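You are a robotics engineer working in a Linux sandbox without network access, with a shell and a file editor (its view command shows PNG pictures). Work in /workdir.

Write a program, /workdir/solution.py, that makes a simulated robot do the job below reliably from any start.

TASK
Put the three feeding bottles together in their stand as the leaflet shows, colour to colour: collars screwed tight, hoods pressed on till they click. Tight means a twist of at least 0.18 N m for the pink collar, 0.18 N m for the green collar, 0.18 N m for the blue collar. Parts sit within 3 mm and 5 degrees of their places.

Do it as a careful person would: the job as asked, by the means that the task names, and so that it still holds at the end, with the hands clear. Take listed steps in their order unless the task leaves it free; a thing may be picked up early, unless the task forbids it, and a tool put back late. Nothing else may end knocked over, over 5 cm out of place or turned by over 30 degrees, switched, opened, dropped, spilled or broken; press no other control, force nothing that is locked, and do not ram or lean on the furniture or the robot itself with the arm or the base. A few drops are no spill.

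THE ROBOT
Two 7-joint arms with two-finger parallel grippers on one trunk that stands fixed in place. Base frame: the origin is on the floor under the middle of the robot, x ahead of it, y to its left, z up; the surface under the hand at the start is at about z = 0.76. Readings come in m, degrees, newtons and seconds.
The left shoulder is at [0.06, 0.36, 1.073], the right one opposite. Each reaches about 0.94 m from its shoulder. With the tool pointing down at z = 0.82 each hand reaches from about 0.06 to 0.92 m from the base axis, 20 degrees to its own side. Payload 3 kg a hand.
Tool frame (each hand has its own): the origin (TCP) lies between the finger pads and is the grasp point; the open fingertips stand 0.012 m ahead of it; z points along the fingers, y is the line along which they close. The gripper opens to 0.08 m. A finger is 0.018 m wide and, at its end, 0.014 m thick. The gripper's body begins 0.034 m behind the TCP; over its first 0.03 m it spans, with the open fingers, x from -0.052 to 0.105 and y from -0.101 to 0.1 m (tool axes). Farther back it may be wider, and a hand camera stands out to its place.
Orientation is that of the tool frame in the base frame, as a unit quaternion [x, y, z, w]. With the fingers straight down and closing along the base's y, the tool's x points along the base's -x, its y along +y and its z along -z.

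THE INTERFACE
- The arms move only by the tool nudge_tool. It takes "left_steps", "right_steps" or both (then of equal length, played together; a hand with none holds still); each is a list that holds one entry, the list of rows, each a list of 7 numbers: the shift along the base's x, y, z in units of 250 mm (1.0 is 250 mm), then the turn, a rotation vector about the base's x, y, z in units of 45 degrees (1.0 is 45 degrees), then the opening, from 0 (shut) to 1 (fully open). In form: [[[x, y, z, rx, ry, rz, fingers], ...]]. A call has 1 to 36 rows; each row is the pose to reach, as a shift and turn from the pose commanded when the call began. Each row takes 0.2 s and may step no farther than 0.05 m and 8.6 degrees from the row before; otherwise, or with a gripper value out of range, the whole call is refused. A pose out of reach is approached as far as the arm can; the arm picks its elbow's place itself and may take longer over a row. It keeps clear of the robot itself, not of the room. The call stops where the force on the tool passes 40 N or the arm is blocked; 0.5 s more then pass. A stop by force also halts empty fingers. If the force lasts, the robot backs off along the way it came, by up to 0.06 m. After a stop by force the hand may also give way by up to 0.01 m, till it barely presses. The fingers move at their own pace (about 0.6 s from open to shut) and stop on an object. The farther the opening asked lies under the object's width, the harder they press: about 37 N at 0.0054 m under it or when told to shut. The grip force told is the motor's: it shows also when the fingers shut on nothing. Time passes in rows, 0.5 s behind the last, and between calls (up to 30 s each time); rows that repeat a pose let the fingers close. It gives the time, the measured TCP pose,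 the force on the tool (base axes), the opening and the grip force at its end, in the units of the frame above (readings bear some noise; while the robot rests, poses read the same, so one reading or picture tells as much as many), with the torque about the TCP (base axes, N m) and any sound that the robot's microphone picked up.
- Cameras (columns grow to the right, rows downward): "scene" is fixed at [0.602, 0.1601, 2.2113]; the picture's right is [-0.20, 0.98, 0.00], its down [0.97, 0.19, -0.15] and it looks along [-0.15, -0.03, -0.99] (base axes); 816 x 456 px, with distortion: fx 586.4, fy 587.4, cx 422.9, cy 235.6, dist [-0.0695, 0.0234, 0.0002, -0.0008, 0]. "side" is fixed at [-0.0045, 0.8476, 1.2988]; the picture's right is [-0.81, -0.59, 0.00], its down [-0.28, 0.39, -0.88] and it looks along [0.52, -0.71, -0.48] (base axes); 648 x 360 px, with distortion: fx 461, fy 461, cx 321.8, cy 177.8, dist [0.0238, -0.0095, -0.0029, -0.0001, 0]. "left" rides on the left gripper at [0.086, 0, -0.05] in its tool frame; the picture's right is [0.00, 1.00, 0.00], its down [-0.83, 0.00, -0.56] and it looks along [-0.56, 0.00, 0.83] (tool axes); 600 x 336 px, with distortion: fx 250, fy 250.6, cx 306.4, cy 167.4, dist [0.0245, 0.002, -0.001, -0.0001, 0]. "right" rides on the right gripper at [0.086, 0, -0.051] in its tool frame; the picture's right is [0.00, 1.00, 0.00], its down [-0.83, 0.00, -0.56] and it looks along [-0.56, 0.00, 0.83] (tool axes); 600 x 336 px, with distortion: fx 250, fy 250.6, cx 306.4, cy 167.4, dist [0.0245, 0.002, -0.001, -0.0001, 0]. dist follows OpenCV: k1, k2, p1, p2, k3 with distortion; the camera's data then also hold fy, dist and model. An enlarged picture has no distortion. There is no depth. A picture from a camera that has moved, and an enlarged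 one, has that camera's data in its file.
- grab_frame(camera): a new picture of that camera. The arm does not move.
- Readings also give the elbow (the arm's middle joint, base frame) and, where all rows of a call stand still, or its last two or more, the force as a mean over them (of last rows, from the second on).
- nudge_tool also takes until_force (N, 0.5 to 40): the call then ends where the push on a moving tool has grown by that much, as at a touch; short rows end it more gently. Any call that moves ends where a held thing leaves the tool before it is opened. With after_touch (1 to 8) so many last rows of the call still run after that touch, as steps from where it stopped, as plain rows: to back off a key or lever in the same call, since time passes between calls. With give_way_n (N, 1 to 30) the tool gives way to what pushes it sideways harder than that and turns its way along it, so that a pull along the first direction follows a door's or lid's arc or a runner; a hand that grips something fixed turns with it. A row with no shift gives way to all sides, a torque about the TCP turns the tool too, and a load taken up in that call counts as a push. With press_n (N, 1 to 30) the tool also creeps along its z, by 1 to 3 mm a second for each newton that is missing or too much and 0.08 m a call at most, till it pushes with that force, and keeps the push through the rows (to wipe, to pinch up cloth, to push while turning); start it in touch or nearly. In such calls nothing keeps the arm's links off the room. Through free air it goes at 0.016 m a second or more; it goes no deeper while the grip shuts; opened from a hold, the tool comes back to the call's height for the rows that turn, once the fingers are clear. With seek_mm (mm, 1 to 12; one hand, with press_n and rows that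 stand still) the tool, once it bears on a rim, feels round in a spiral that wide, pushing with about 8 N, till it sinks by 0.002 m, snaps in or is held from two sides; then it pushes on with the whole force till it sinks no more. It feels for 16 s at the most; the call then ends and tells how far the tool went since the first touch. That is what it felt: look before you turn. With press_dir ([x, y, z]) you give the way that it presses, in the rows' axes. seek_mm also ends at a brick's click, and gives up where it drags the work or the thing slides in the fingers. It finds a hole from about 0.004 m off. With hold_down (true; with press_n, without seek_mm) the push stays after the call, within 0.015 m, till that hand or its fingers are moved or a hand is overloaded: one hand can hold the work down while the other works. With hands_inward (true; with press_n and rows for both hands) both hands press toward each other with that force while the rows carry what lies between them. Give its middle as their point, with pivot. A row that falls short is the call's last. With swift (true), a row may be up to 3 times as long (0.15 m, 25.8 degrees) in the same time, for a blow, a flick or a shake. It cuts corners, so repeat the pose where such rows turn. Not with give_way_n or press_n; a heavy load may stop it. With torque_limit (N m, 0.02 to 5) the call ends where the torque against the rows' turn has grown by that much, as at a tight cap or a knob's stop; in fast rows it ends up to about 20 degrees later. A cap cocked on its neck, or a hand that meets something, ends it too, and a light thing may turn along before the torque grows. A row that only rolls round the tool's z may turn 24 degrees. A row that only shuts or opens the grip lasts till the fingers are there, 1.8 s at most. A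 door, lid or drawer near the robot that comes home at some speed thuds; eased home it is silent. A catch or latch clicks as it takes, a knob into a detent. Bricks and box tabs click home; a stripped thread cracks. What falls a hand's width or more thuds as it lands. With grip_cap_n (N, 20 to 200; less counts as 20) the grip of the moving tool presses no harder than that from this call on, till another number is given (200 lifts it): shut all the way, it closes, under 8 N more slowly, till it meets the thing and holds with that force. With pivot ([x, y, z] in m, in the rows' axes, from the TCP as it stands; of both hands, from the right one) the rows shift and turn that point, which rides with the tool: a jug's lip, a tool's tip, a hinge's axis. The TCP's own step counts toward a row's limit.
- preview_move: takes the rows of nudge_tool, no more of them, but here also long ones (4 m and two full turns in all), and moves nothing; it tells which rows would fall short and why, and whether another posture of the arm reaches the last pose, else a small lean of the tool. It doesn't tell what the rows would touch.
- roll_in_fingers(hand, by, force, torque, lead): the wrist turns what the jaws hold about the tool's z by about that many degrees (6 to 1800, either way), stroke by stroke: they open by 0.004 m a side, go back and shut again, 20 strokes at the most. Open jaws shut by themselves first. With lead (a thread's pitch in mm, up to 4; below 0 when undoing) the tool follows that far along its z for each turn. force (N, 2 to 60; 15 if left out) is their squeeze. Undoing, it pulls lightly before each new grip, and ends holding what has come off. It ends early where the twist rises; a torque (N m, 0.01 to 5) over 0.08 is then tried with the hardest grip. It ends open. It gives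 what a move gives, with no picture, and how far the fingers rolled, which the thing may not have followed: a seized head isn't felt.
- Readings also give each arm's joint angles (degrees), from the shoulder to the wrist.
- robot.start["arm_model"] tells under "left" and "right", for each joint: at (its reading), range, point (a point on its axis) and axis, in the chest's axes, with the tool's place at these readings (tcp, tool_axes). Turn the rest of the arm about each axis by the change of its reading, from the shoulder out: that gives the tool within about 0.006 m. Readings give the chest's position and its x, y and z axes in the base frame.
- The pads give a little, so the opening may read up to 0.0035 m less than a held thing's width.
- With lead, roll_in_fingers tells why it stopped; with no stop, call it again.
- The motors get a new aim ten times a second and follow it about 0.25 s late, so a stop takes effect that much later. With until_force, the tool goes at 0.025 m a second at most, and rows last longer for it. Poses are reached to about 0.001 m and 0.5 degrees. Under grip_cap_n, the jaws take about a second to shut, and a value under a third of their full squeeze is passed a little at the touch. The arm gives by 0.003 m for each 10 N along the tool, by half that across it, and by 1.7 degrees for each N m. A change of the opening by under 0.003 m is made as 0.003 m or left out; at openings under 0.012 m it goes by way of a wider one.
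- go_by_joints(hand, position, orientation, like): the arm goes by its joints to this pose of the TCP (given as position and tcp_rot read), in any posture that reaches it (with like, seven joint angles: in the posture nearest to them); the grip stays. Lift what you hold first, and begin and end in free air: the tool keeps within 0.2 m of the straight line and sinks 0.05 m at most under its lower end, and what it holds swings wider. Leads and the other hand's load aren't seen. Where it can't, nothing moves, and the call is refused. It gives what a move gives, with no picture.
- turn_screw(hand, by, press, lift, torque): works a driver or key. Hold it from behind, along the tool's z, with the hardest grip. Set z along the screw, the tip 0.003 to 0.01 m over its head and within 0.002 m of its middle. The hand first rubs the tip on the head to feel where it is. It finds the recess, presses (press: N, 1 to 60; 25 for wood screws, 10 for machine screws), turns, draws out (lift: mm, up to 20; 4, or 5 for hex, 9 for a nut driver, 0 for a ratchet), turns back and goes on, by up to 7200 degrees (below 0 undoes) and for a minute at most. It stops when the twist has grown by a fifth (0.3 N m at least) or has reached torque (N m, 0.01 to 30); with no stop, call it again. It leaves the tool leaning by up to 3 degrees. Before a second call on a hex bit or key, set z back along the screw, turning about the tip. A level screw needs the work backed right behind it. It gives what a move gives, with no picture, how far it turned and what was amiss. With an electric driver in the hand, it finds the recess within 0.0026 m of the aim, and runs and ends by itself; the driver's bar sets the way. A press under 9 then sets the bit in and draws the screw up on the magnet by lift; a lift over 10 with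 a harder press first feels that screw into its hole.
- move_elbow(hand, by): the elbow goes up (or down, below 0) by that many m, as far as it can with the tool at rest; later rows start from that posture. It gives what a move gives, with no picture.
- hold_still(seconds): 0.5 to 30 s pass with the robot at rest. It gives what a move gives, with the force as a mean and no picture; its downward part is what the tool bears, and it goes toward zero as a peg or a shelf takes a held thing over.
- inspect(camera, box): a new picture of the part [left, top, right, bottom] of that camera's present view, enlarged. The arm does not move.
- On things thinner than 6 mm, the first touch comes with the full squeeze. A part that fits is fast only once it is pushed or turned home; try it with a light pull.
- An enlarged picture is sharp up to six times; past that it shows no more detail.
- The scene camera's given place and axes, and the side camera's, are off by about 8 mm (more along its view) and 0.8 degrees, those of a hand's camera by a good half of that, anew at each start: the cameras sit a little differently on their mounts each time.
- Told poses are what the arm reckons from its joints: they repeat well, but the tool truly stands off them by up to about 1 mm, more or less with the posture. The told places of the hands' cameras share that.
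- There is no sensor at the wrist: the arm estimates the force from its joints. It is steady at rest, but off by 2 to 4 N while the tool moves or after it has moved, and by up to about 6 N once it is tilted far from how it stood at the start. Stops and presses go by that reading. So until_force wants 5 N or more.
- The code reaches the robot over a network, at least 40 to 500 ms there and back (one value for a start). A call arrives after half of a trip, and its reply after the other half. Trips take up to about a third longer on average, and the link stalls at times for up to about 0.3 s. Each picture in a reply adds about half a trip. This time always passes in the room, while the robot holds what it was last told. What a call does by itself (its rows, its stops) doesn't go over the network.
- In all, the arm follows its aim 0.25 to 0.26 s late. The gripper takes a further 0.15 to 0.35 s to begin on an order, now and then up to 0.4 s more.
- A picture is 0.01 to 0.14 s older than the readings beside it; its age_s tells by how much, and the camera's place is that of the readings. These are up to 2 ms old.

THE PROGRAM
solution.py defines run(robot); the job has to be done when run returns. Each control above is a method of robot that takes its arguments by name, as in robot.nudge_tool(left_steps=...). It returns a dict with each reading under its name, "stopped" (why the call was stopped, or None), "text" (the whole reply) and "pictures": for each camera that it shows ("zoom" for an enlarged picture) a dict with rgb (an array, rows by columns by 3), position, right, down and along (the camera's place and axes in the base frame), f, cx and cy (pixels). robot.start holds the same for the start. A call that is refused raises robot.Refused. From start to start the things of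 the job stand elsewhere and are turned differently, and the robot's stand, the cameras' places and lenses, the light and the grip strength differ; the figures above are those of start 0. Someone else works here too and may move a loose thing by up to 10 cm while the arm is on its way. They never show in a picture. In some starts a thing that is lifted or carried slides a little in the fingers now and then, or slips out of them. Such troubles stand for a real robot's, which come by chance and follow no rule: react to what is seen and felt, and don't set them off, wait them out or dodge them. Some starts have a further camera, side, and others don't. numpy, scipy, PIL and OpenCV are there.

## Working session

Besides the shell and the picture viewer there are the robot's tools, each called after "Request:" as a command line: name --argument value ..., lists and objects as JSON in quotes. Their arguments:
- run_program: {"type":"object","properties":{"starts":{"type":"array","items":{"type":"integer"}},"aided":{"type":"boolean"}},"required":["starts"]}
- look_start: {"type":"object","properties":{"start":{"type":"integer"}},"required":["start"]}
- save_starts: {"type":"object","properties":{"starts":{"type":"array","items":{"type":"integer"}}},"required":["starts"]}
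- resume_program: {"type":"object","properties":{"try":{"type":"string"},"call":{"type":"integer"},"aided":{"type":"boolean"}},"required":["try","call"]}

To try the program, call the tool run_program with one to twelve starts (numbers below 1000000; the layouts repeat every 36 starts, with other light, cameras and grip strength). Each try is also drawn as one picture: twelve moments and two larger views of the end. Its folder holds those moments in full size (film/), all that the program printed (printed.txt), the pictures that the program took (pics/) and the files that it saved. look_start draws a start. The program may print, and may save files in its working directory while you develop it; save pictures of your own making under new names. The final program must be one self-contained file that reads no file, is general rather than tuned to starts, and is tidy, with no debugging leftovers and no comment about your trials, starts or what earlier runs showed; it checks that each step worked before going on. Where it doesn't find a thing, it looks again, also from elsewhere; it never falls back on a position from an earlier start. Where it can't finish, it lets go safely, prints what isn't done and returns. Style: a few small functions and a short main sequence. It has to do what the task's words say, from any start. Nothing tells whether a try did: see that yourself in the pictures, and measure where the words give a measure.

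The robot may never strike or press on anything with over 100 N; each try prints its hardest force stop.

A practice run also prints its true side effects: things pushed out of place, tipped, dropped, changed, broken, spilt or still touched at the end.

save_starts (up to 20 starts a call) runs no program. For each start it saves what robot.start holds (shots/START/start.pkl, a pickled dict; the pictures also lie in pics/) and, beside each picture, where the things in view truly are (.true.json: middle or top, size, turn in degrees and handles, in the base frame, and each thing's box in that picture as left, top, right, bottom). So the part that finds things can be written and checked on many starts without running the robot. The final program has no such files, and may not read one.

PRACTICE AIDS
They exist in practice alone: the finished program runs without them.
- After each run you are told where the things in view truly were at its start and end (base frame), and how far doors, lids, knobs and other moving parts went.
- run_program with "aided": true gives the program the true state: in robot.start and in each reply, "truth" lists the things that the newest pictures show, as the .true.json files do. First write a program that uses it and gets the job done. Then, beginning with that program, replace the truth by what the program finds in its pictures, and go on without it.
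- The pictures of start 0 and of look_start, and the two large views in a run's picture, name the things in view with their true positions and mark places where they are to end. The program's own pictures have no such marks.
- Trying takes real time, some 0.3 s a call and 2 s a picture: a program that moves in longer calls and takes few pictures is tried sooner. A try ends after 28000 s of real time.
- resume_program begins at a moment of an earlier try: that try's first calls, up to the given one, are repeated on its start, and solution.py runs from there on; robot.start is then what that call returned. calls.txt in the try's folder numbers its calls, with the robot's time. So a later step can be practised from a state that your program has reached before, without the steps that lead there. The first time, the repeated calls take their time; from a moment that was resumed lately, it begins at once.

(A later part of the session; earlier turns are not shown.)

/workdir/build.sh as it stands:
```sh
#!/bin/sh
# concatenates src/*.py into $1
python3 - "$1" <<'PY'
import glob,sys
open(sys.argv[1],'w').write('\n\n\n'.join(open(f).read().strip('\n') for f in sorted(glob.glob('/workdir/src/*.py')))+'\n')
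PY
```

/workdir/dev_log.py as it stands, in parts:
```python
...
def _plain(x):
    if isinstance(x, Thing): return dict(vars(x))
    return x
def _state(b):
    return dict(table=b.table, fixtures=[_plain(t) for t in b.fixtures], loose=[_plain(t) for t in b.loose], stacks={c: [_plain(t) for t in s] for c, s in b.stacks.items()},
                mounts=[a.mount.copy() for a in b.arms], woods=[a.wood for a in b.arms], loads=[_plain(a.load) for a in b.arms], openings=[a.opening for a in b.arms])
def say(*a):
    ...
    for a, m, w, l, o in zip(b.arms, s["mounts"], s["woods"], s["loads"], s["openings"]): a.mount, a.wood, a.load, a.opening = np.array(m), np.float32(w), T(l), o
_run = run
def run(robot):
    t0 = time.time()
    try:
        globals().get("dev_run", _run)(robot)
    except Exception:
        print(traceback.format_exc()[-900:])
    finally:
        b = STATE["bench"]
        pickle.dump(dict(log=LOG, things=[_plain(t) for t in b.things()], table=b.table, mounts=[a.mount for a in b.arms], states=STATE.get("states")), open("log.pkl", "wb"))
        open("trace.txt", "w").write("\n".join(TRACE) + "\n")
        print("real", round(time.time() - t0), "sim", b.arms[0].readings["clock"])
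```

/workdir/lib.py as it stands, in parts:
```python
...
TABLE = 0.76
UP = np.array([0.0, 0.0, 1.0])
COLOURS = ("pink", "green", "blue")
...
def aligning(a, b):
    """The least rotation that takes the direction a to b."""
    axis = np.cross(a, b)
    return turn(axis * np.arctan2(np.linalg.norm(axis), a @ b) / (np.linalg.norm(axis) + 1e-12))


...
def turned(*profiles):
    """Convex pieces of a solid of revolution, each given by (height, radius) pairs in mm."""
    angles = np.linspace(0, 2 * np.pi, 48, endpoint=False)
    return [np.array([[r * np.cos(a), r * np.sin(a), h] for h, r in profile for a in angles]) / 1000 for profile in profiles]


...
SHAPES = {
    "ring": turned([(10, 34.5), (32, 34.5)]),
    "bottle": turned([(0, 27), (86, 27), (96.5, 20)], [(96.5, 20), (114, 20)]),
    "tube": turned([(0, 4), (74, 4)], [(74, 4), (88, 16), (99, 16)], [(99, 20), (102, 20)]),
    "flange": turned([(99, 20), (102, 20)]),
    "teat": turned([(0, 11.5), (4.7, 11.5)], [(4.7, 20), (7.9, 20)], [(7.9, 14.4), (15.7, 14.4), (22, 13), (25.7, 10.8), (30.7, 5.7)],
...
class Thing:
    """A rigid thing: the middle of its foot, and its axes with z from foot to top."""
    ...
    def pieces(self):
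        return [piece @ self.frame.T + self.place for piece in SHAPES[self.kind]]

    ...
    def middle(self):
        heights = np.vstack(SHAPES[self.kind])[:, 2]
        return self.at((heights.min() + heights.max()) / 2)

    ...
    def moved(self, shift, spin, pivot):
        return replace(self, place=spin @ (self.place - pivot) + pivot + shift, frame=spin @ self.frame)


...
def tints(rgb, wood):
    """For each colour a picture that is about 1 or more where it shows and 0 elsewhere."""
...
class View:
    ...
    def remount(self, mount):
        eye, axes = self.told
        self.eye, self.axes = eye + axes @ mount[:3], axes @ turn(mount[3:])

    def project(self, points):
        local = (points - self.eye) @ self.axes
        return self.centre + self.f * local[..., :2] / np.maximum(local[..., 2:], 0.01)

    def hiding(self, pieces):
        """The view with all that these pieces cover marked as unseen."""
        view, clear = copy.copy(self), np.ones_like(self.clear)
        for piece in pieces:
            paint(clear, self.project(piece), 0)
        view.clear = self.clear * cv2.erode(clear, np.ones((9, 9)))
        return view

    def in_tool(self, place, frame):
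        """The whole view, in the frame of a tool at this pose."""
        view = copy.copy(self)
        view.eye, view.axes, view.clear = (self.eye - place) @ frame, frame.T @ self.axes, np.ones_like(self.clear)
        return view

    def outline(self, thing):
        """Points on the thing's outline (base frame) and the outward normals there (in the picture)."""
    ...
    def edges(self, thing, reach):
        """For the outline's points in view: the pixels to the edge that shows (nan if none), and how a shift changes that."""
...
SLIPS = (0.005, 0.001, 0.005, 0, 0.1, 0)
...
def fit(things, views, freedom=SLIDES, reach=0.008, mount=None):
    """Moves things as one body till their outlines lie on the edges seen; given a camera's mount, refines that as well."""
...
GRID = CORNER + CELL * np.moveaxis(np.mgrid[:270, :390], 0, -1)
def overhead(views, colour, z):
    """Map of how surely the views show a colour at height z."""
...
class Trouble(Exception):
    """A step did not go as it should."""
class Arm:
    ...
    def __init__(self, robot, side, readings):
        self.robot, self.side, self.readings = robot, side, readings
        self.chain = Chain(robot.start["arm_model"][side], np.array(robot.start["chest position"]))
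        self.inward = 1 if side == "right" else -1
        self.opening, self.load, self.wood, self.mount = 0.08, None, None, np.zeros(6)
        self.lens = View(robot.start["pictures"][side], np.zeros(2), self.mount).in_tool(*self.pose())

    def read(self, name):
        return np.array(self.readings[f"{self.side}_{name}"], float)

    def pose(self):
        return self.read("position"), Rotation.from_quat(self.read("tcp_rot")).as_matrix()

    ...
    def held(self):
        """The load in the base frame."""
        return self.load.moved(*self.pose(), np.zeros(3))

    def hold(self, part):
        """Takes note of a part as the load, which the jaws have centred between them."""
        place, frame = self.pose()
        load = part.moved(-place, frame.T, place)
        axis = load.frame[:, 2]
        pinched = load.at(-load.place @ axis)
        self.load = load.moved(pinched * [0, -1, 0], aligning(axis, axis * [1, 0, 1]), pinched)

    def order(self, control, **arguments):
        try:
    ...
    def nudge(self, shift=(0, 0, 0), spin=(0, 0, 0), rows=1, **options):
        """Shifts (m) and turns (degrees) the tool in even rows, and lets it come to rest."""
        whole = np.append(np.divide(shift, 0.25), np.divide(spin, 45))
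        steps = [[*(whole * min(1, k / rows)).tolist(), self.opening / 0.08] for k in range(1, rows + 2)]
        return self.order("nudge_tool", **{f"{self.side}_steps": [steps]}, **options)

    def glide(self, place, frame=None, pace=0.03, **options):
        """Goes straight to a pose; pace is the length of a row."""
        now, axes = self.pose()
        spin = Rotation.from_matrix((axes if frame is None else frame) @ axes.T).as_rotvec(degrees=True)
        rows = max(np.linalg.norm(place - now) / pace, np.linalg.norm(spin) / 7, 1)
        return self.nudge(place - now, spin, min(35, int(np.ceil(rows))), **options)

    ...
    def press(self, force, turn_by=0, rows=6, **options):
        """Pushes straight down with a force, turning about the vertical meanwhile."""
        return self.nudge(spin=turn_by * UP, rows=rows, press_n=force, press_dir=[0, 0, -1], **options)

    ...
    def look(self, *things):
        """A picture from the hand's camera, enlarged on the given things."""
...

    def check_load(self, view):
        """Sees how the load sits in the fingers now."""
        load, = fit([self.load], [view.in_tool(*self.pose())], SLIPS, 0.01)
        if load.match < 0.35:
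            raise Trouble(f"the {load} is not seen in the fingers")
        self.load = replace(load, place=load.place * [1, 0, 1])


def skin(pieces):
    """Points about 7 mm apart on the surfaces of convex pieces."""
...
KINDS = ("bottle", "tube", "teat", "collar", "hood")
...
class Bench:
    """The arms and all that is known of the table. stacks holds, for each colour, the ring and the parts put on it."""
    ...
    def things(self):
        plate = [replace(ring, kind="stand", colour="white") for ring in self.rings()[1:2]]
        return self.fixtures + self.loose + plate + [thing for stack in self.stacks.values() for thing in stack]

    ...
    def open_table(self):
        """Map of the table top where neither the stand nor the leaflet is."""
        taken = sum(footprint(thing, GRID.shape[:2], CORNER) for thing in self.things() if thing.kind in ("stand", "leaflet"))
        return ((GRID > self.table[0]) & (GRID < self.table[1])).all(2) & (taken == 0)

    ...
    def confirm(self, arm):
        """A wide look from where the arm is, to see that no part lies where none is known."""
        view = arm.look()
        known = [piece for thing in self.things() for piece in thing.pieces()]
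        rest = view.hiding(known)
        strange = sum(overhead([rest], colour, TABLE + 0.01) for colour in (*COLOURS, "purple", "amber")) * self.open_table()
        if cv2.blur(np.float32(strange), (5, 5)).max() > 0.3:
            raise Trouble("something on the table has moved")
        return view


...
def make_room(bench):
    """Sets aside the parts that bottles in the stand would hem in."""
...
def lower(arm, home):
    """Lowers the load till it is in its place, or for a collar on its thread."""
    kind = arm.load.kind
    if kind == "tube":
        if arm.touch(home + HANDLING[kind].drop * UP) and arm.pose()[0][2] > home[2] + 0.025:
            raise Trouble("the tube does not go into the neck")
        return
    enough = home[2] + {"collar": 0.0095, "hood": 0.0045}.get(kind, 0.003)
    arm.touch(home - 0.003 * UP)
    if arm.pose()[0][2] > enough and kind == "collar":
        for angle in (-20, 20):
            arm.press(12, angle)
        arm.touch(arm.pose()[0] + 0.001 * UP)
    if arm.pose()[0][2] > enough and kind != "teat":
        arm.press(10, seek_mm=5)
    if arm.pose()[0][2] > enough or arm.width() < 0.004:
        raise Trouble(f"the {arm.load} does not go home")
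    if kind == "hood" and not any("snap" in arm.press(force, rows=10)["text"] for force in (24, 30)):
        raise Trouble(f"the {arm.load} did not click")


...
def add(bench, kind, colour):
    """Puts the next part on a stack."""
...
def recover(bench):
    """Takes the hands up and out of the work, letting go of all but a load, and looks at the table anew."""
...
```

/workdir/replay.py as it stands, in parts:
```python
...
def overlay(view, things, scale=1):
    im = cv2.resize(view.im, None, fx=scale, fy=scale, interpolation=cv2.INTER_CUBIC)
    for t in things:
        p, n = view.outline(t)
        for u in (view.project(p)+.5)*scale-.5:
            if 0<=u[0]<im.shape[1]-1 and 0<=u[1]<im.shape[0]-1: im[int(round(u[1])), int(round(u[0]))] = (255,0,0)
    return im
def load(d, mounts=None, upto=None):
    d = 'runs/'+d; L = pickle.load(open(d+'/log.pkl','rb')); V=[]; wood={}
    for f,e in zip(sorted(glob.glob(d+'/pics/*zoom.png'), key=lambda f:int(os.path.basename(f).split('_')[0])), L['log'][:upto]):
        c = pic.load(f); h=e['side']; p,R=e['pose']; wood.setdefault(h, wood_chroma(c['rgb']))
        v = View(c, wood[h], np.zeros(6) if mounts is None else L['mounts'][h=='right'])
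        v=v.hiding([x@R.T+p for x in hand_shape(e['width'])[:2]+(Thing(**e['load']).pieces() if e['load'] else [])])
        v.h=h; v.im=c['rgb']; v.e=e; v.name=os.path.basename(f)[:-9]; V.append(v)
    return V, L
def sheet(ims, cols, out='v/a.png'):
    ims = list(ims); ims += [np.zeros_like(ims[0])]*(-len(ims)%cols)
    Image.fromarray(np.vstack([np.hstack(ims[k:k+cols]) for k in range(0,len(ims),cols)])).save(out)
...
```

```bash
cd /workdir && cut -c1-220 runs/020_start1/trace.txt | grep -v " go \| look " | tail -62; tail -3 runs/020_start1/calls.txt; python3 -c "
import pickle; print(pickle.load(open('runs/020_start1/log.pkl','rb'))['mounts'])"
```

```text
   0    0.0 == recover
   1    1.4   l rise  [0.6038, 0.2687, 1.1498] F [0.5, 1.6, 1.3] Tz -0.08 w 0.08 
   2    3.3   r rise  [0.6081, -0.247, 1.1502] F [0.3, -0.8, -0.7] Tz -0.12 w 0.08 
  19   30.0    fit calibrate blue ring moved [-1.6, 2.1, 0.0] turned 0.0 match 0.97 [0.543, 0.0991, 0.781]
  19   30.0    fit calibrate blue ring moved [0.0, -0.0, 0.0] turned 0.0 match 0.96 [0.543, 0.0991, 0.781]
  26   43.3    fit calibrate blue ring moved [0.4, -0.9, 0.0] turned 0.0 match 0.99 [0.5434, 0.0982, 0.781]
  26   43.3    fit calibrate blue ring moved [-0.0, -0.0, 0.0] turned 0.0 match 0.99 [0.5434, 0.0982, 0.781]
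  26   43.3 == make_room
  26   43.3 == add bottle blue
  26   43.3 == pick left blue bottle cost 0.0 open 0.062
  29   59.8   l jaws  [0.591, 0.3803, 1.072] F [-0.2, 1.0, 0.8] Tz -0.05 w 0.0621 
  30   61.7   l pick  [0.5901, 0.3801, 0.9268] F [0.6, 1.0, 1.3] Tz -0.03 w 0.0621 
  31   61.7    fit pick blue bottle moved [-0.3, -1.7, -0.0] turned 0.0 match 0.59 [0.5907, 0.3783, 0.817]
  32   63.3   l pick  [0.5914, 0.3777, 0.9123] F [-0.6, 0.2, 0.1] Tz 0.13 w 0.0621 
  33   66.1   l pick  [0.5904, 0.3784, 0.8717] F [0.7, 0.9, -0.4] Tz -0.02 w 0.0621 
  34   68.2   l jaws  [0.5908, 0.3784, 0.8716] F [1.3, -0.2, -0.3] Tz -0.02 w 0.0394 
  35   70.6   l rise  [0.5903, 0.3782, 1.0719] F [-0.8, 0.4, 0.9] Tz -0.05 w 0.0394 
  35   70.6 == line_up left blue
  37   72.4    fit check_load blue bottle moved [2.4, 0.3, -2.5] turned 2.2 match 0.66 [0.0024, 0.0003, 0.0521]
  38   74.1   l line_up  [0.5468, 0.1023, 0.9262] F [0.6, 2.5, 0.5] Tz 0.24 w 0.0394 
  39   74.1    fit check_load blue bottle moved [0.5, -0.0, 0.1] turned 0.5 match 0.72 [0.0029, -0.0, 0.0523]
  39   74.1    fit note_top blue ring moved [-0.4, -0.2, 0.0] turned 0.0 match 0.95 [0.5431, 0.0987, 0.781]
  40   75.7   l line_up  [0.5462, 0.1022, 0.9092] F [-0.1, 0.7, 0.3] Tz 0.16 w 0.0394 
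  40   75.7 == lower left
  41   77.9   l touch  [0.546, 0.102, 0.8821] F [-0.3, 1.4, 1.2] Tz 0.05 w 0.0394 stopped in row 8 (left hand): the force on the tool changed by as much as was asked; the c
  42   79.5   l jaws  [0.546, 0.1021, 0.8821] F [-0.3, 1.5, 1.3] Tz 0.05 w 0.0624 
  43   81.1   l rise  [0.5463, 0.1025, 0.9625] F [-0.1, 0.6, 1.4] Tz -0.08 w 0.0624 
  43   81.1 == verify left blue
  45   82.5    fit verify blue bottle moved [0.8, 1.0, 0.0] turned 0.0 match 0.58 [0.5439, 0.0997, 0.827]
  45   82.5 == add bottle green
  45   82.5 == pick left green bottle cost 0.0 open 0.062
  48   88.9   l jaws  [0.6876, 0.4904, 1.0719] F [-0.2, 0.8, 0.8] Tz 0.02 w 0.0624 
  49   90.9   l pick  [0.6885, 0.4908, 0.9268] F [-1.4, 1.1, 1.9] Tz -0.01 w 0.0624 
  50   90.9    fit pick green bottle moved [-0.5, -1.7, 0.0] turned 0.0 match 0.83 [0.6875, 0.4889, 0.817]
  51   92.4   l pick  [0.6872, 0.4891, 0.9122] F [-0.5, 0.8, 0.2] Tz 0.02 w 0.0624 
  52   95.2   l pick  [0.6877, 0.4891, 0.8722] F [0.0, 1.6, 1.0] Tz 0.01 w 0.0624 
  53   96.8   l jaws  [0.6877, 0.489, 0.8723] F [0.0, 1.5, 1.0] Tz 0.02 w 0.0394 
  54   99.2   l rise  [0.6874, 0.4887, 1.0717] F [0.1, 0.3, 0.8] Tz -0.09 w 0.0394 
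  54   99.2 == line_up left green
  56  102.2    fit check_load green bottle moved [2.7, -0.1, -2.3] turned 1.6 match 0.75 [0.0024, -0.0001, 0.053]
  57  104.7   l line_up  [0.5643, 0.1859, 0.9275] F [-0.1, 1.3, 0.8] Tz 0.04 w 0.0394 
  58  104.7    fit check_load green bottle moved [0.1, -0.1, -0.4] turned 0.0 match 0.76 [0.0025, -0.0001, 0.0526]
  58  104.7    fit note_top blue ring moved [-0.1, -0.9, 0.0] turned 0.0 match 0.97 [0.543, 0.0978, 0.781]
  59  106.3   l line_up  [0.5647, 0.1842, 0.9092] F [-0.1, 0.9, 0.2] Tz 0.07 w 0.0394 
  59  106.3 == lower left
  60  108.5   l touch  [0.5651, 0.1857, 0.8829] F [-0.9, 0.2, 0.6] Tz 0.05 w 0.0394 stopped in row 7 (left hand): the force on the tool changed by as much as was asked; the c
  61  125.9   l press {'press_n': 10, 'seek_mm': 5} [0.5694, 0.1881, 0.8827] F [-3.3, 3.4, 8.0] Tz 0.03 w 0.039 
59 106.3 s nudge_tool
60 108.5 s nudge_tool
61 125.9 s nudge_tool
[array([ 0.00247412, -0.00471821, -0.0144815 , -0.00415077,  0.00084074,
       -0.00756166]), array([-1.12471413e-03, -4.58189828e-03, -9.40633007e-05, -6.34474791e-03,
        6.45464535e-03,  3.18940664e-03])]
```

```bash
cd /workdir && cat > t9.py <<'E'
from replay import *
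import lib
V,L=load('020_start1',upto=11)
print([(k,v.h,v.e['who']) for k,v in enumerate(V)])
R=[Thing(**s[0]) for s in V[-1].e['state']['stacks'].values()]
def test(r,z0,z1,sp=0.086):
    lib.SHAPES['ring']=turned([(z0,r),(z1,r)]); out=[]; res=[]
    rr=[replace(x,place=R[1].place+(x.place-R[1].place)*sp/0.086) for x in R]
    for k,h in enumerate(('left','right')):
        vs=[v for v in V if v.h==h and v.e['who']=='calibrate']; m=L['mounts'][k].copy()
        for v in vs: v.remount(m)
        q=fit(rr,vs,reach=0.003,mount=m)
        g=np.concatenate([v.edges(t,3)[1] for v in vs for t in q]); g=g[abs(g)<2.5]
        out.append((m*1000).round(1).tolist()); res.append((round(g.mean(),2),round(g.std(),3)))
    print(r,z0,z1,sp,out,np.array(res).tolist())
for r in (34,34.5,35): test(r,10,32)
for z0,z1 in ((8,32),(6,32),(10,30),(8,30),(6,30),(10,34)): test(34.5,z0,z1)
for sp in (.085,.087): test(34.5,10,32,sp)
lib.SHAPES['ring']=turned([(10,34.5),(32,34.5)])
V,L=load('020_start1',mounts=1,upto=11)
vs=[v for v in V if v.e['who']=='calibrate']
sheet([overlay(v,R,2) for v in (vs[1],vs[3])],1)
E
python3 t9.py
```

```text
[(0, 'left', 'overview'), (1, 'left', 'overview'), (2, 'right', 'overview'), (3, 'right', 'overview'), (4, 'right', 'overview'), (5, 'right', 'calibrate'), (6, 'right', 'calibrate'), (7, 'right', 'calibrate'), (8, 'left', 'calibrate'), (9, 'left', 'calibrate'), (10, 'left', 'calibrate')]
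34 10 32 0.086 [[3.5, -4.6, -13.7, -3.6, -3.4, -3.5], [-1.7, -5.1, 1.0, -8.2, 8.6, 5.0]] [[0.33, 0.468], [0.33, 0.629]]
34.5 10 32 0.086 [[3.5, -5.1, -14.5, -5.6, -3.2, -3.2], [-1.7, -5.0, -0.2, -8.0, 8.5, 4.7]] [[-0.12, 0.404], [-0.08, 0.56]]
35 10 32 0.086 [[3.4, -5.5, -15.5, -7.4, -2.9, -2.9], [-1.4, -4.5, -1.7, -6.7, 7.4, 4.0]] [[-0.52, 0.587], [-0.41, 0.824]]
34.5 8 32 0.086 [[3.5, -5.3, -14.6, -6.0, -3.1, -3.0], [-1.6, -4.9, -0.2, -7.1, 8.1, 4.5]] [[-0.34, 0.605], [-0.3, 0.654]]
34.5 6 32 0.086 [[3.6, -4.4, -14.6, -2.6, -3.5, -3.3], [-1.4, -4.7, -0.2, -6.2, 7.5, 4.1]] [[-0.32, 0.561], [-0.41, 0.777]]
34.5 10 30 0.086 [[3.6, -4.9, -12.9, -2.7, -3.6, -3.5], [-1.6, -5.6, 1.5, -8.0, 8.4, 4.7]] [[0.13, 0.547], [0.19, 0.635]]
34.5 8 30 0.086 [[3.5, -6.0, -12.7, -5.6, -3.3, -3.3], [-1.7, -5.8, 1.6, -7.9, 8.5, 4.7]] [[-0.12, 0.405], [-0.08, 0.561]]
34.5 6 30 0.086 [[3.5, -6.2, -12.8, -5.9, -3.2, -3.1], [-1.6, -5.7, 1.6, -7.0, 8.1, 4.5]] [[-0.34, 0.609], [-0.3, 0.654]]
34.5 10 34 0.086 [[3.4, -4.5, -16.4, -6.1, -3.0, -3.0], [-1.6, -4.0, -2.0, -7.1, 8.1, 4.5]] [[-0.34, 0.609], [-0.3, 0.655]]
34.5 10 32 0.085 [[3.4, -4.4, -13.2, -3.7, -3.0, -2.8], [-1.7, -3.9, 1.3, -4.0, 8.5, 4.6]] [[-0.39, 0.514], [-0.4, 0.582]]
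34.5 10 32 0.087 [[3.5, -5.6, -16.0, -7.1, -3.3, -3.5], [-0.9, -6.0, -2.2, -12.2, 6.1, 3.3]] [[0.17, 0.581], [0.36, 0.816]]
```

View /workdir/v/a.png

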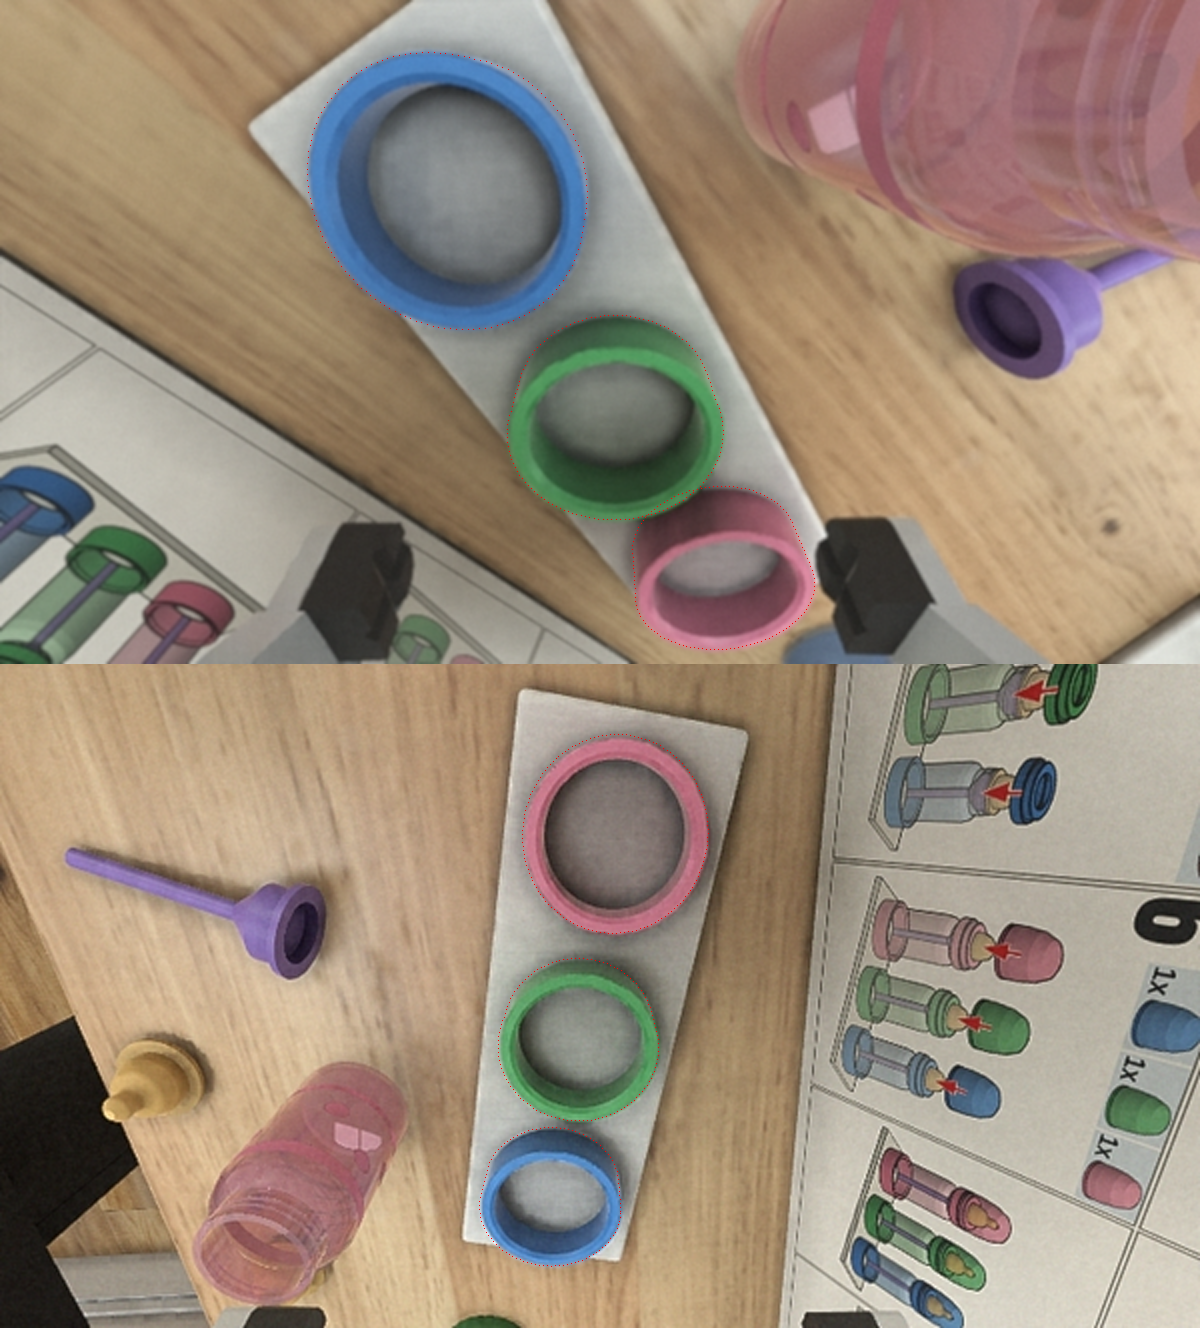

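```bash
cd /workdir && cat >> replay.py <<'E'
def edgeplot(v, things, scale=2, reach=6):
    im=cv2.resize(v.im,None,fx=scale,fy=scale,interpolation=cv2.INTER_CUBIC)
    def dot(u,col):
        u=(u+.5)*scale-.5
        if 0<=u[0]<im.shape[1]-1 and 0<=u[1]<im.shape[0]-1: im[int(u[1]):int(u[1])+2,int(u[0]):int(u[0])+2]=col
    for t in things:
        p,n=v.outline(t)
        for u in v.project(p): dot(u,(255,0,0))
        pts,gaps,_=v.edges(t,reach)
        for q,g in zip(pts,gaps):
            k=np.argmin(np.linalg.norm(p-q,axis=1))
            if np.isfinite(g): dot(v.project(q)+g*n[k],(255,255,0))
    return im
E
cat > t10.py <<'E'
from replay import *
V,L=load('020_start1',mounts=1)
print([(k,v.e['who']) for k,v in enumerate(V)][11:])
ims=[]
for k in (13,18):
    v=V[k]; ims.append(edgeplot(v.in_tool(*v.e['pose']),[Thing(**v.e['load'])],1))
for k in (12,17):
    v=V[k]; t=Thing(**v.e['things'][0]); ims.append(edgeplot(v,fit([t],[v]),1))
for k in (14,15):
    v=V[k]; t=Thing(**v.e['things'][0]); ims.append(edgeplot(v.in_tool(np.zeros(3),np.eye(3)),fit([t],[v.in_tool(np.zeros(3),np.eye(3))]),1))
sheet(ims,2)
E
python3 t10.py
```

```text
[(11, 'confirm'), (12, 'pick'), (13, 'confirm'), (14, 'line_up'), (15, 'verify'), (16, 'confirm'), (17, 'pick'), (18, 'confirm'), (19, 'line_up')]
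```

View /workdir/v/a.png

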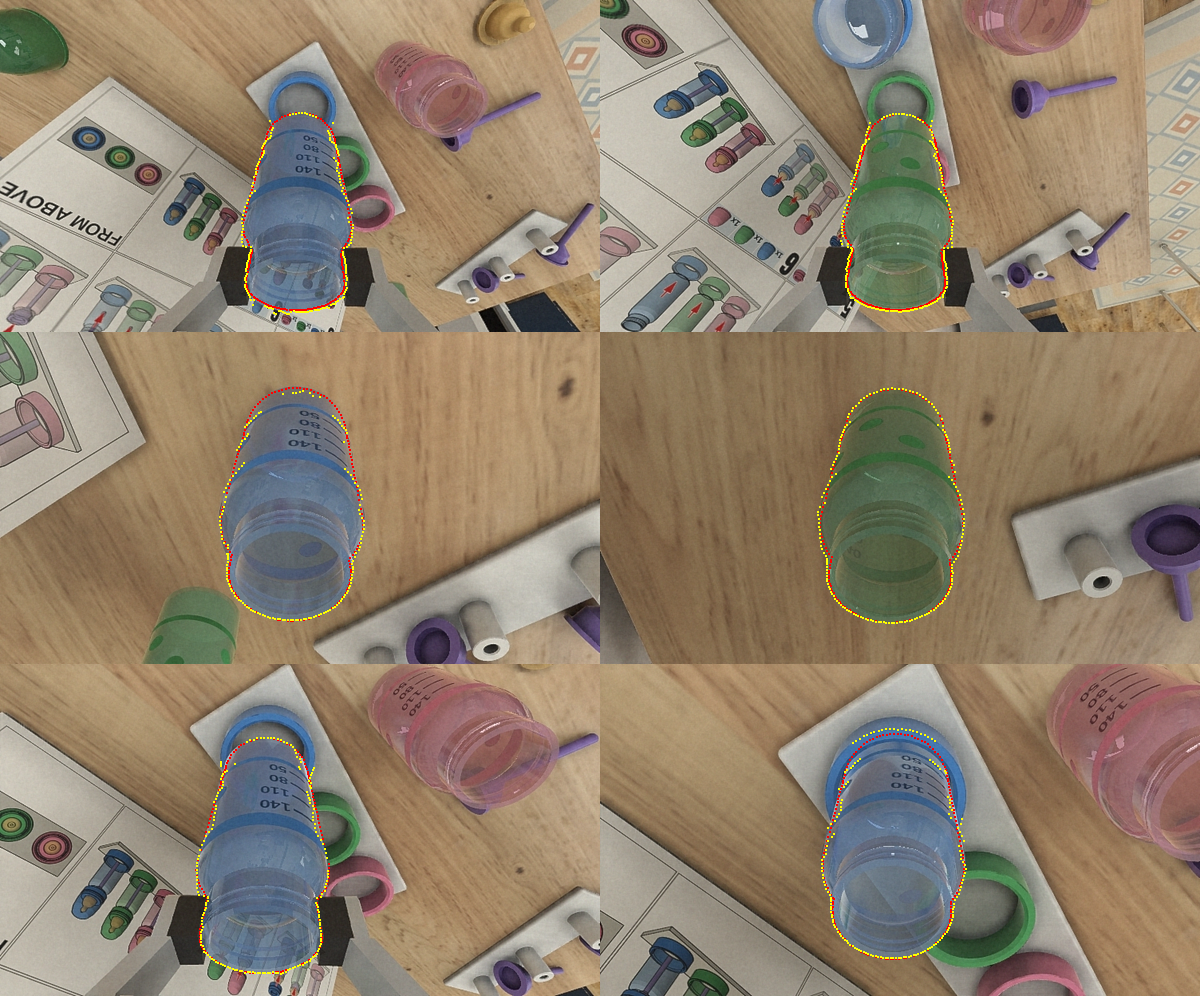

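```bash
cd /workdir && python3 - <<'E'
s=open('src/f_arm.py').read()
s=s.replace('''        self.load = load.moved(pinched * [0, -1, 0], aligning(axis, axis * [1, 0, 1]), pinched)
''','''        self.load = load.moved(pinched * [0, -1, 0], aligning(axis, axis * [1, 0, 1]), pinched)
        self.sight, = fit([self.load], [self.look(self.held()).in_tool(place, frame)], SLIPS, 0.006)
''').replace("which the jaws have centred between them.","which the jaws have centred between them, and of how it looks there.")
old=s[s.index('    def check_load'):]
s=s.replace(old,'''    def check_load(self, view):
        """Sees whether the load has slid in the fingers, and takes note of it."""
        seen, = fit([self.sight], [view.in_tool(*self.pose())], SLIPS, 0.01)
        if seen.match < 0.35:
            raise Trouble(f"the {seen} is not seen in the fingers")
        if max(np.linalg.norm(seen.place - self.sight.place), np.linalg.norm(seen.middle() - self.sight.middle())) > 0.0015:
            self.load = self.load.moved((seen.place - self.sight.place) * [1, 0, 1], seen.frame @ self.sight.frame.T, self.sight.place)
            self.sight = seen
''')
s=s.replace("self.opening, self.load, self.wood, self.mount = 0.08, None, None, np.zeros(6)","self.opening, self.mount = 0.08, np.zeros(6)\n        self.load = self.sight = self.wood = None")
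open('src/f_arm.py','w').write(s)
s=open('src/j_skills.py').read()
s=s.replace('''{"collar": 0.0095, "hood": 0.0045}.get(kind, 0.003)''','''{"bottle": 0.008, "teat": 0.003, "collar": 0.0095, "hood": 0.0045}[kind]''')
open('src/j_skills.py','w').write(s)
s=open('dev_log.py').read()
s=s.replace("loads=[_plain(a.load) for a in b.arms],","loads=[_plain(a.load) for a in b.arms], sights=[_plain(a.sight) for a in b.arms],")
s=s.replace("_run = run","    for a, l in zip(b.arms, s['sights']): a.sight = T(l)\n_run = run")
open('dev_log.py','w').write(s)
E
cat > dev_stop.py <<'E'
def dev_run(robot):
    bench = Bench(robot)
    recover(bench); make_room(bench)
    global lower
    plain = lower
    def measuring(arm, home):
        global lower
        lower = plain
        def cycles(f):
            out = []
            for k in range(6):
                a = (-24, 24)[k % 2]
                arm.press(f, a, rows=5) if f else arm.nudge(spin=a * UP, rows=5)
                out.append(float(arm.read("wrist_torque")[2]))
            print("press", f, out, "Fz", arm.read("contact_force"))
        cycles(0)
        plain(arm, home)
        for f in (15, 30): cycles(f)
        arm.glide(home)
    lower = measuring
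    for kind, colour in itertools.product(KINDS[:3], list(bench.stacks)):
        add(bench, kind, colour)
E
sed -i 's/print(traceback.format_exc()\[-900:\])/print(traceback.format_exc()[-400:])/' dev_log.py
./build.sh lib.py && cat lib.py dev_log.py dev_stop.py > solution.py && python3 -c "import solution"
```

```text
(no output)
```

Request:
run_program --starts '[1]'

```text
start 1: the program ran to its end; ended at 68 s after 38 calls; force stops 0; side effects: wh fb bottle blue is still touched; picture: runs/021_start1/film.png
truly, at the start (base frame, m): bottle stand middle [0.564, 0.182, 0.776], turned -103.0 degrees; pink feeding bottle middle [0.448, 0.146, 0.817], turned 1.0 degrees; vent tube middle [0.396, 0.527, 0.771], turned 127.0 degrees; teat middle [0.458, -0.12, 0.782], turned -98.0 degrees; green feeding bottle middle [0.688, 0.489, 0.817], turned 128.0 degrees; vent tube middle [0.513, 0.572, 0.775], turned 31.0 degrees; teat middle [0.361, 0.172, 0.782], turned 155.0 degrees; blue feeding bottle middle [0.591, 0.378, 0.817], turned -34.0 degrees; vent tube middle [0.405, 0.255, 0.771], turned 70.0 degrees; teat middle [0.39, 0.052, 0.782], turned 167.0 degrees; pink collar middle [0.546, -0.12, 0.769], turned -36.0 degrees; pink hood middle [0.387, -0.208, 0.785], turned -92.0 degrees; green collar middle [0.493, -0.023, 0.769], turned -45.0 degrees; green hood middle [0.687, -0.126, 0.785], turned -28.0 degrees; blue collar middle [0.568, -0.336, 0.769], turned 109.0 degrees; blue hood middle [0.523, -0.221, 0.785], turned 105.0 degrees
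truly, at the end (base frame, m): bottle stand middle [0.564, 0.182, 0.776], turned -103.0 degrees; pink feeding bottle middle [0.448, 0.146, 0.817], turned 1.0 degrees; vent tube middle [0.396, 0.527, 0.771], turned 127.0 degrees; teat middle [0.458, -0.12, 0.782], turned -98.0 degrees; green feeding bottle middle [0.688, 0.489, 0.817], turned 128.0 degrees; vent tube middle [0.513, 0.572, 0.775], turned 31.0 degrees; teat middle [0.361, 0.172, 0.782], turned 155.0 degrees; blue feeding bottle middle [0.544, 0.099, 0.919], turned -63.0 degrees; vent tube middle [0.405, 0.255, 0.771], turned 70.0 degrees; teat middle [0.39, 0.052, 0.782], turned 167.0 degrees; pink collar middle [0.546, -0.12, 0.769], turned -36.0 degrees; pink hood middle [0.387, -0.208, 0.785], turned -92.0 degrees; green collar middle [0.493, -0.023, 0.769], turned -45.0 degrees; green hood middle [0.687, -0.126, 0.785], turned -28.0 degrees; blue collar middle [0.568, -0.336, 0.769], turned 109.0 degrees; blue hood middle [0.523, -0.221, 0.785], turned 105.0 degrees
    ~~~~~~~^^^^^^^^^^^^^^^^^^^^
  File "solution.py", line 1152, in inner
    try: return fn(*a, **k)
                ~~^^^^^^^^^
  File "solution.py", line 983, in line_up
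    arm.check_load(bench.confirm(arm))
                   ~~~~~~~~~~~~~^^^^^
  File "solution.py", line 704, in confirm
    raise Trouble("something on the table has moved")
<run_path>.Trouble: something on the table has moved

real 95 sim 67.7
```

```bash
cd /workdir && wc -l lib.py && cat >> replay.py <<'E'
def things_of(e):
    s=e['state']; T=[Thing(**t) for t in s['fixtures']+s['loose']+sum(s['stacks'].values(),[])]
    rings=[t for t in T if t.kind=='ring']
    return T+[replace(r,kind='stand',colour='white') for r in rings[1:2]]
E
cat > t11.py <<'E'
from replay import *
V,L=load(sys.argv[1],mounts=1)
v=V[int(sys.argv[2])]; T=things_of(v.e)
rest=v.hiding([p for t in T for p in t.pieces()])
im=overlay(v,T); im2=v.im.copy(); im2[rest.clear<.5]//=3
for c in (*COLOURS,'purple','amber'):
    m=(v.tints[c]>.4)&(rest.clear>.5); im2[m]=(255,255,0) if c=='amber' else (255,0,255)
sheet([im,im2],2)
E
python3 t11.py 021_start1 -1
```

```text
1107 lib.py
```

View /workdir/v/a.png

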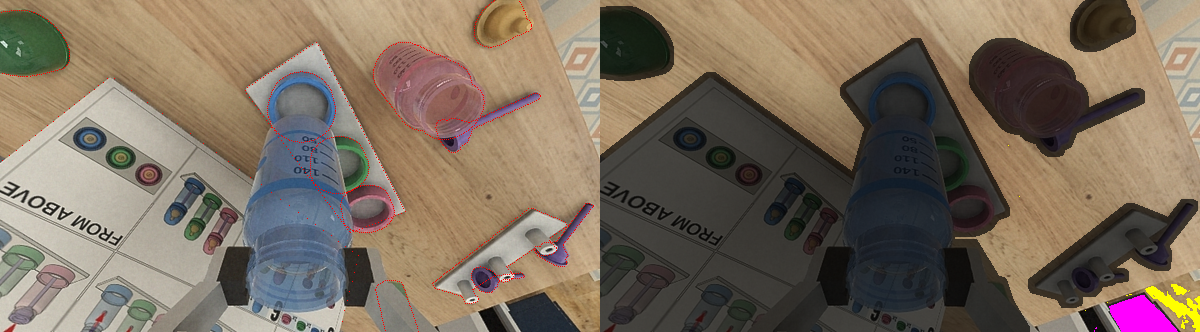

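```bash
cd /workdir && python3 - <<'E'
s=open('src/h_bench.py').read()
old=s[s.index('        known = [piece for thing'):s.index('        if cv2.blur')]
s=s.replace(old,'''        rest = view.hiding([piece for thing in self.things() for piece in thing.pieces()])
        near = cv2.erode(np.uint8(self.open_table()), np.ones((11, 11))) * (np.linalg.norm(GRID - arm.pose()[0][:2], axis=2) < 0.22)
        strange = near * sum(overhead([rest], colour, TABLE) for colour in (*COLOURS, "purple", "amber"))
''').replace("to see that no part lies where none is known","to see that no part lies near it where none is known")
open('src/h_bench.py','w').write(s)
E
./build.sh lib.py && cat lib.py dev_log.py dev_stop.py > solution.py && python3 -c "import solution"
```

```text
(no output)
```

Request:
run_program --starts '[1]'

```text
start 1: the program ran to its end; ended at 385 s after 218 calls; force stops 0; side effects: wh fb teat pink is still touched; picture: runs/022_start1/film.png
truly, at the start (base frame, m): bottle stand middle [0.564, 0.182, 0.776], turned -103.0 degrees; pink feeding bottle middle [0.448, 0.146, 0.817], turned 1.0 degrees; vent tube middle [0.396, 0.527, 0.771], turned 127.0 degrees; teat middle [0.458, -0.12, 0.782], turned -98.0 degrees; green feeding bottle middle [0.688, 0.489, 0.817], turned 128.0 degrees; vent tube middle [0.513, 0.572, 0.775], turned 31.0 degrees; teat middle [0.361, 0.172, 0.782], turned 155.0 degrees; blue feeding bottle middle [0.591, 0.378, 0.817], turned -34.0 degrees; vent tube middle [0.405, 0.255, 0.771], turned 70.0 degrees; teat middle [0.39, 0.052, 0.782], turned 167.0 degrees; pink collar middle [0.546, -0.12, 0.769], turned -36.0 degrees; pink hood middle [0.387, -0.208, 0.785], turned -92.0 degrees; green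 collar middle [0.493, -0.023, 0.769], turned -45.0 degrees; green hood middle [0.687, -0.126, 0.785], turned -28.0 degrees; blue collar middle [0.568, -0.336, 0.769], turned 109.0 degrees; blue hood middle [0.523, -0.221, 0.785], turned 105.0 degrees
truly, at the end (base frame, m): bottle stand middle [0.564, 0.182, 0.776], turned -103.0 degrees; pink feeding bottle middle [0.583, 0.264, 0.827], turned 16.0 degrees; vent tube middle [0.582, 0.264, 0.836], turned -40.0 degrees; teat middle [0.562, 0.181, 0.971], turned -86.0 degrees; green feeding bottle middle [0.563, 0.181, 0.827], turned 101.0 degrees; vent tube middle [0.563, 0.181, 0.836], turned -63.0 degrees; teat middle [0.361, 0.172, 0.782], turned 155.0 degrees; blue feeding bottle middle [0.545, 0.099, 0.827], turned -61.0 degrees; vent tube middle [0.544, 0.099, 0.836], turned -133.0 degrees; teat middle [0.544, 0.099, 0.904], turned -177.0 degrees; pink collar middle [0.546, -0.12, 0.769], turned -36.0 degrees; pink hood middle [0.387, -0.208, 0.785], turned -92.0 degrees; green collar middle [0.493, -0.023, 0.769], turned -45.0 degrees; green hood middle [0.687, -0.126, 0.785], turned -28.0 degrees; blue collar middle [0.568, -0.336, 0.769], turned 109.0 degrees; blue hood middle [0.523, -0.221, 0.785], turned 105.0 degrees
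press 0 [0.08, 0.02, -0.01, 0.06, -0.08, -0.01] Fz [-1.8  1.1  1.1]
press 15 [0.06, -0.03, 0.08, -0.04, 0.09, -0.1] Fz [-2.1  1.9 13.3]
press 30 [0.05, -0.2, 0.22, -0.21, 0.04, -0.14] Fz [-5.3  5.2 29.5]
^^^^^^^^^^^^^^^^^^
  File "solution.py", line 1152, in inner
    try: return fn(*a, **k)
                ~~^^^^^^^^^
  File "solution.py", line 983, in line_up
    arm.check_load(bench.confirm(arm))
    ~~~~~~~~~~~~~~^^^^^^^^^^^^^^^^^^^^
  File "solution.py", line 477, in check_load
    raise Trouble(f"the {seen} is not seen in the fingers")
<run_path>.Trouble: the teat is not seen in the fingers

real 544 sim 384.0
```

```bash
cd /workdir
cut -c1-150 runs/022_start1/trace.txt | grep "==\|fit\|touch\|!!" | grep -v "lower\|line_up\|== verify" | sed 's/ F \[.*//' | tail -n +6 | cut -c6-
```

```text
  40.9 == make_room
  40.9 == add bottle blue
  40.9 == pick left blue bottle cost 0.0 open 0.062
  58.0    fit pick blue bottle moved [-0.3, -2.3, 0.0] turned 0.0 match 0.62 [0.5909, 0.3781, 0.817]
  64.2    fit hold blue bottle moved [1.4, 0.2, -2.2] turned 3.3 match 0.72 [0.0021, 0.0002, 0.0536]
  68.7    fit check_load blue bottle moved [1.5, -1.2, -1.4] turned 1.4 match 0.72 [0.0036, -0.001, 0.0522]
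  70.5    fit check_load blue bottle moved [0.1, 0.6, 0.5] turned 0.2 match 0.70 [0.0038, -0.0004, 0.0527]
  70.5    fit note_top blue ring moved [-0.2, -0.6, 0.0] turned 0.0 match 0.96 [0.5432, 0.0984, 0.781]
  86.2   l touch  [0.5446, 0.0989, 0.8827]
 116.2    fit verify blue bottle moved [1.5, 0.2, 0.0] turned 0.0 match 0.56 [0.5447, 0.0986, 0.827]
 116.2 == add bottle green
 116.2 == pick left green bottle cost 0.0 open 0.062
 124.5    fit pick green bottle moved [-0.7, -1.8, -0.0] turned 0.0 match 0.81 [0.6876, 0.489, 0.817]
 130.9    fit hold green bottle moved [2.2, 0.3, -2.8] turned 1.5 match 0.93 [0.0019, 0.0003, 0.0519]
 136.6    fit check_load green bottle moved [-0.1, -0.7, 0.6] turned 0.1 match 0.81 [0.0018, -0.0004, 0.0526]
 139.1    fit check_load green bottle moved [0.3, -0.6, 0.2] turned 0.1 match 0.85 [0.0022, -0.0003, 0.0521]
 139.1    fit note_top blue ring moved [0.3, -1.2, 0.0] turned 0.0 match 0.99 [0.5436, 0.0973, 0.781]
 143.1   l touch  [0.563, 0.1809, 0.8814]
 147.6    fit verify green bottle moved [0.1, 0.3, 0.0] turned 0.0 match 0.50 [0.5634, 0.1812, 0.827]
 147.6 == add bottle pink
 147.6 == pick left pink bottle cost 0.0 open 0.062
 154.0    fit pick pink bottle moved [0.9, -1.2, 0.0] turned 0.0 match 0.83 [0.4481, 0.1459, 0.817]
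 160.7    fit hold pink bottle moved [2.5, -0.2, -2.6] turned 1.5 match 0.82 [0.0022, -0.0002, 0.0525]
 167.1    fit check_load pink bottle moved [-0.2, 0.6, 0.4] turned 0.5 match 0.76 [0.0021, 0.0005, 0.0529]
 168.9    fit check_load pink bottle moved [-0.2, -0.1, -0.2] turned 0.4 match 0.81 [0.002, -0.0002, 0.0523]
 168.9    fit note_top blue ring moved [0.1, -0.5, 0.0] turned 0.0 match 1.00 [0.5437, 0.0967, 0.781]
 172.8   l touch  [0.5827, 0.2636, 0.8819]
 177.3    fit verify pink bottle moved [-0.6, -0.1, 0.0] turned 0.0 match 0.53 [0.5825, 0.264, 0.827]
 177.3 == add tube blue
 177.3 == pick left tube cost 0.4 open 0.054
 185.4    fit pick tube moved [0.7, -0.4, 0.4] turned 0.2 match 0.98 [0.4038, 0.2547, 0.773]
 192.2    fit hold tube moved [0.4, -1.1, 0.1] turned 0.4 match 0.94 [0.0434, -0.0011, 0.0286]
 201.2    fit check_load tube moved [-0.3, 1.2, -0.4] turned 0.7 match 0.91 [0.0431, 0.0002, 0.0282]
 202.9    fit check_load tube moved [0.1, 0.2, 0.8] turned 0.2 match 0.92 [0.0432, 0.0004, 0.029]
 202.9    fit note_top blue bottle moved [0.0, 0.0, 0.0] turned 0.0 match 0.00 [0.5452, 0.0969, 0.827]
 209.2   l touch  [0.548, 0.0938, 0.9009]
 215.6    fit verify flange moved [-1.2, 2.3, 0.0] turned 0.0 match 1.00 [0.544, 0.0992, 0.8855]
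 215.6 == add tube green
 215.6 == pick left tube cost 2.1 open 0.026
 227.1    fit pick tube moved [-0.2, -1.1, 0.6] turned 1.5 match 1.00 [0.5116, 0.5726, 0.7769]
 233.2    fit hold tube moved [-2.5, -1.4, 2.1] turned 0.8 match 0.86 [-0.0213, -0.0014, 0.0035]
 235.9 == lay_down left
 235.9    fit check_load tube moved [0.6, -0.3, 1.6] turned 2.6 match 0.86 [-0.0207, -0.0017, 0.005]
 249.1   l touch  [0.4216, 0.2457, 0.7782]
 252.2    fit lay_down tube moved [-0.4, -1.2, -3.6] turned 1.4 match 1.00 [0.4255, 0.2622, 0.7717]
 254.5 == pick left tube cost 1.1 open 0.054
 261.3    fit pick tube moved [-0.2, -0.4, 1.2] turned 0.6 match 0.96 [0.4253, 0.2619, 0.7729]
 267.8    fit hold tube moved [-0.0, -0.3, 0.3] turned 0.2 match 0.95 [0.0382, -0.0003, 0.0358]
 277.0    fit check_load tube moved [-0.2, -0.7, 0.2] turned 0.4 match 0.93 [0.038, -0.0011, 0.036]
 278.8    fit check_load tube moved [-0.4, -0.9, 0.5] turned 0.4 match 0.94 [0.0377, -0.0013, 0.0364]
 278.8    fit note_top green bottle moved [1.3, 2.3, -0.0] turned 0.0 match 1.00 [0.5647, 0.183, 0.827]
 285.0   l touch  [0.568, 0.1846, 0.9009]
 290.4    fit verify flange moved [-2.9, -1.8, 0.0] turned 0.0 match 1.00 [0.5618, 0.1812, 0.8855]
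 290.4 == add tube pink
 290.4 == pick left tube cost 2.9 open 0.054
 300.4    fit pick tube moved [2.1, 0.8, -1.7] turned 0.3 match 0.99 [0.3966, 0.5274, 0.7724]
 307.1    fit hold tube moved [-1.1, -0.9, 3.9] turned 3.8 match 0.89 [-0.0466, -0.0009, 0.0248]
 316.4    fit check_load tube moved [0.2, 0.5, -0.4] turned 3.0 match 0.86 [-0.0464, -0.0004, 0.0244]
 318.2    fit check_load tube moved [0.3, -0.1, 1.5] turned 1.3 match 0.86 [-0.0461, -0.0004, 0.0259]
 318.2    fit note_top pink bottle moved [0.0, 0.0, 0.0] turned 0.0 match 0.00 [0.5825, 0.264, 0.827]
 324.6   l touch  [0.5823, 0.2642, 0.8997]
 330.2    fit verify flange moved [-0.7, -0.3, -0.0] turned 0.0 match 1.00 [0.5817, 0.2638, 0.8855]
 330.2 == add teat blue
 330.2 == pick left teat cost 0.0 open 0.046
 339.0    fit pick teat moved [0.8, -0.9, 0.0] turned 0.0 match 0.91 [0.3903, 0.0512, 0.7821]
 345.3    fit hold teat moved [-10.1, -0.8, 7.2] turned 2.1 match 0.32 [-0.0105, -0.0008, 0.0075]
 350.6    fit check_load teat moved [2.2, -1.7, 2.6] turned 3.5 match 0.35 [-0.0083, -0.0025, 0.01]
 353.1    fit check_load teat moved [-2.0, 0.5, 1.6] turned 0.3 match 0.41 [-0.0103, -0.002, 0.0116]
 353.1    fit note_top flange moved [-0.3, -0.5, -0.0] turned 0.0 match 1.00 [0.5437, 0.0987, 0.8855]
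 356.5   l touch  [0.5439, 0.0986, 0.9081]
 361.0    fit verify teat moved [-0.3, -0.8, 0.0] turned 0.0 match 0.99 [0.5434, 0.0979, 0.9041]
 361.0 == add teat green
 361.0 == pick right teat cost 0.1 open 0.046
 371.9    fit pick teat moved [-0.6, 1.4, 0.0] turned 0.0 match 0.88 [0.4579, -0.1194, 0.7821]
 378.1    fit hold teat moved [-9.2, 1.6, 6.8] turned 25.5 match 0.43 [-0.0091, 0.0016, 0.0065]
 384.0    fit check_load teat moved [-1.2, -1.2, 9.8] turned 17.7 match 0.32 [-0.0103, 0.0004, 0.0163]
 384.0 !! the teat is not seen in the fingers
```

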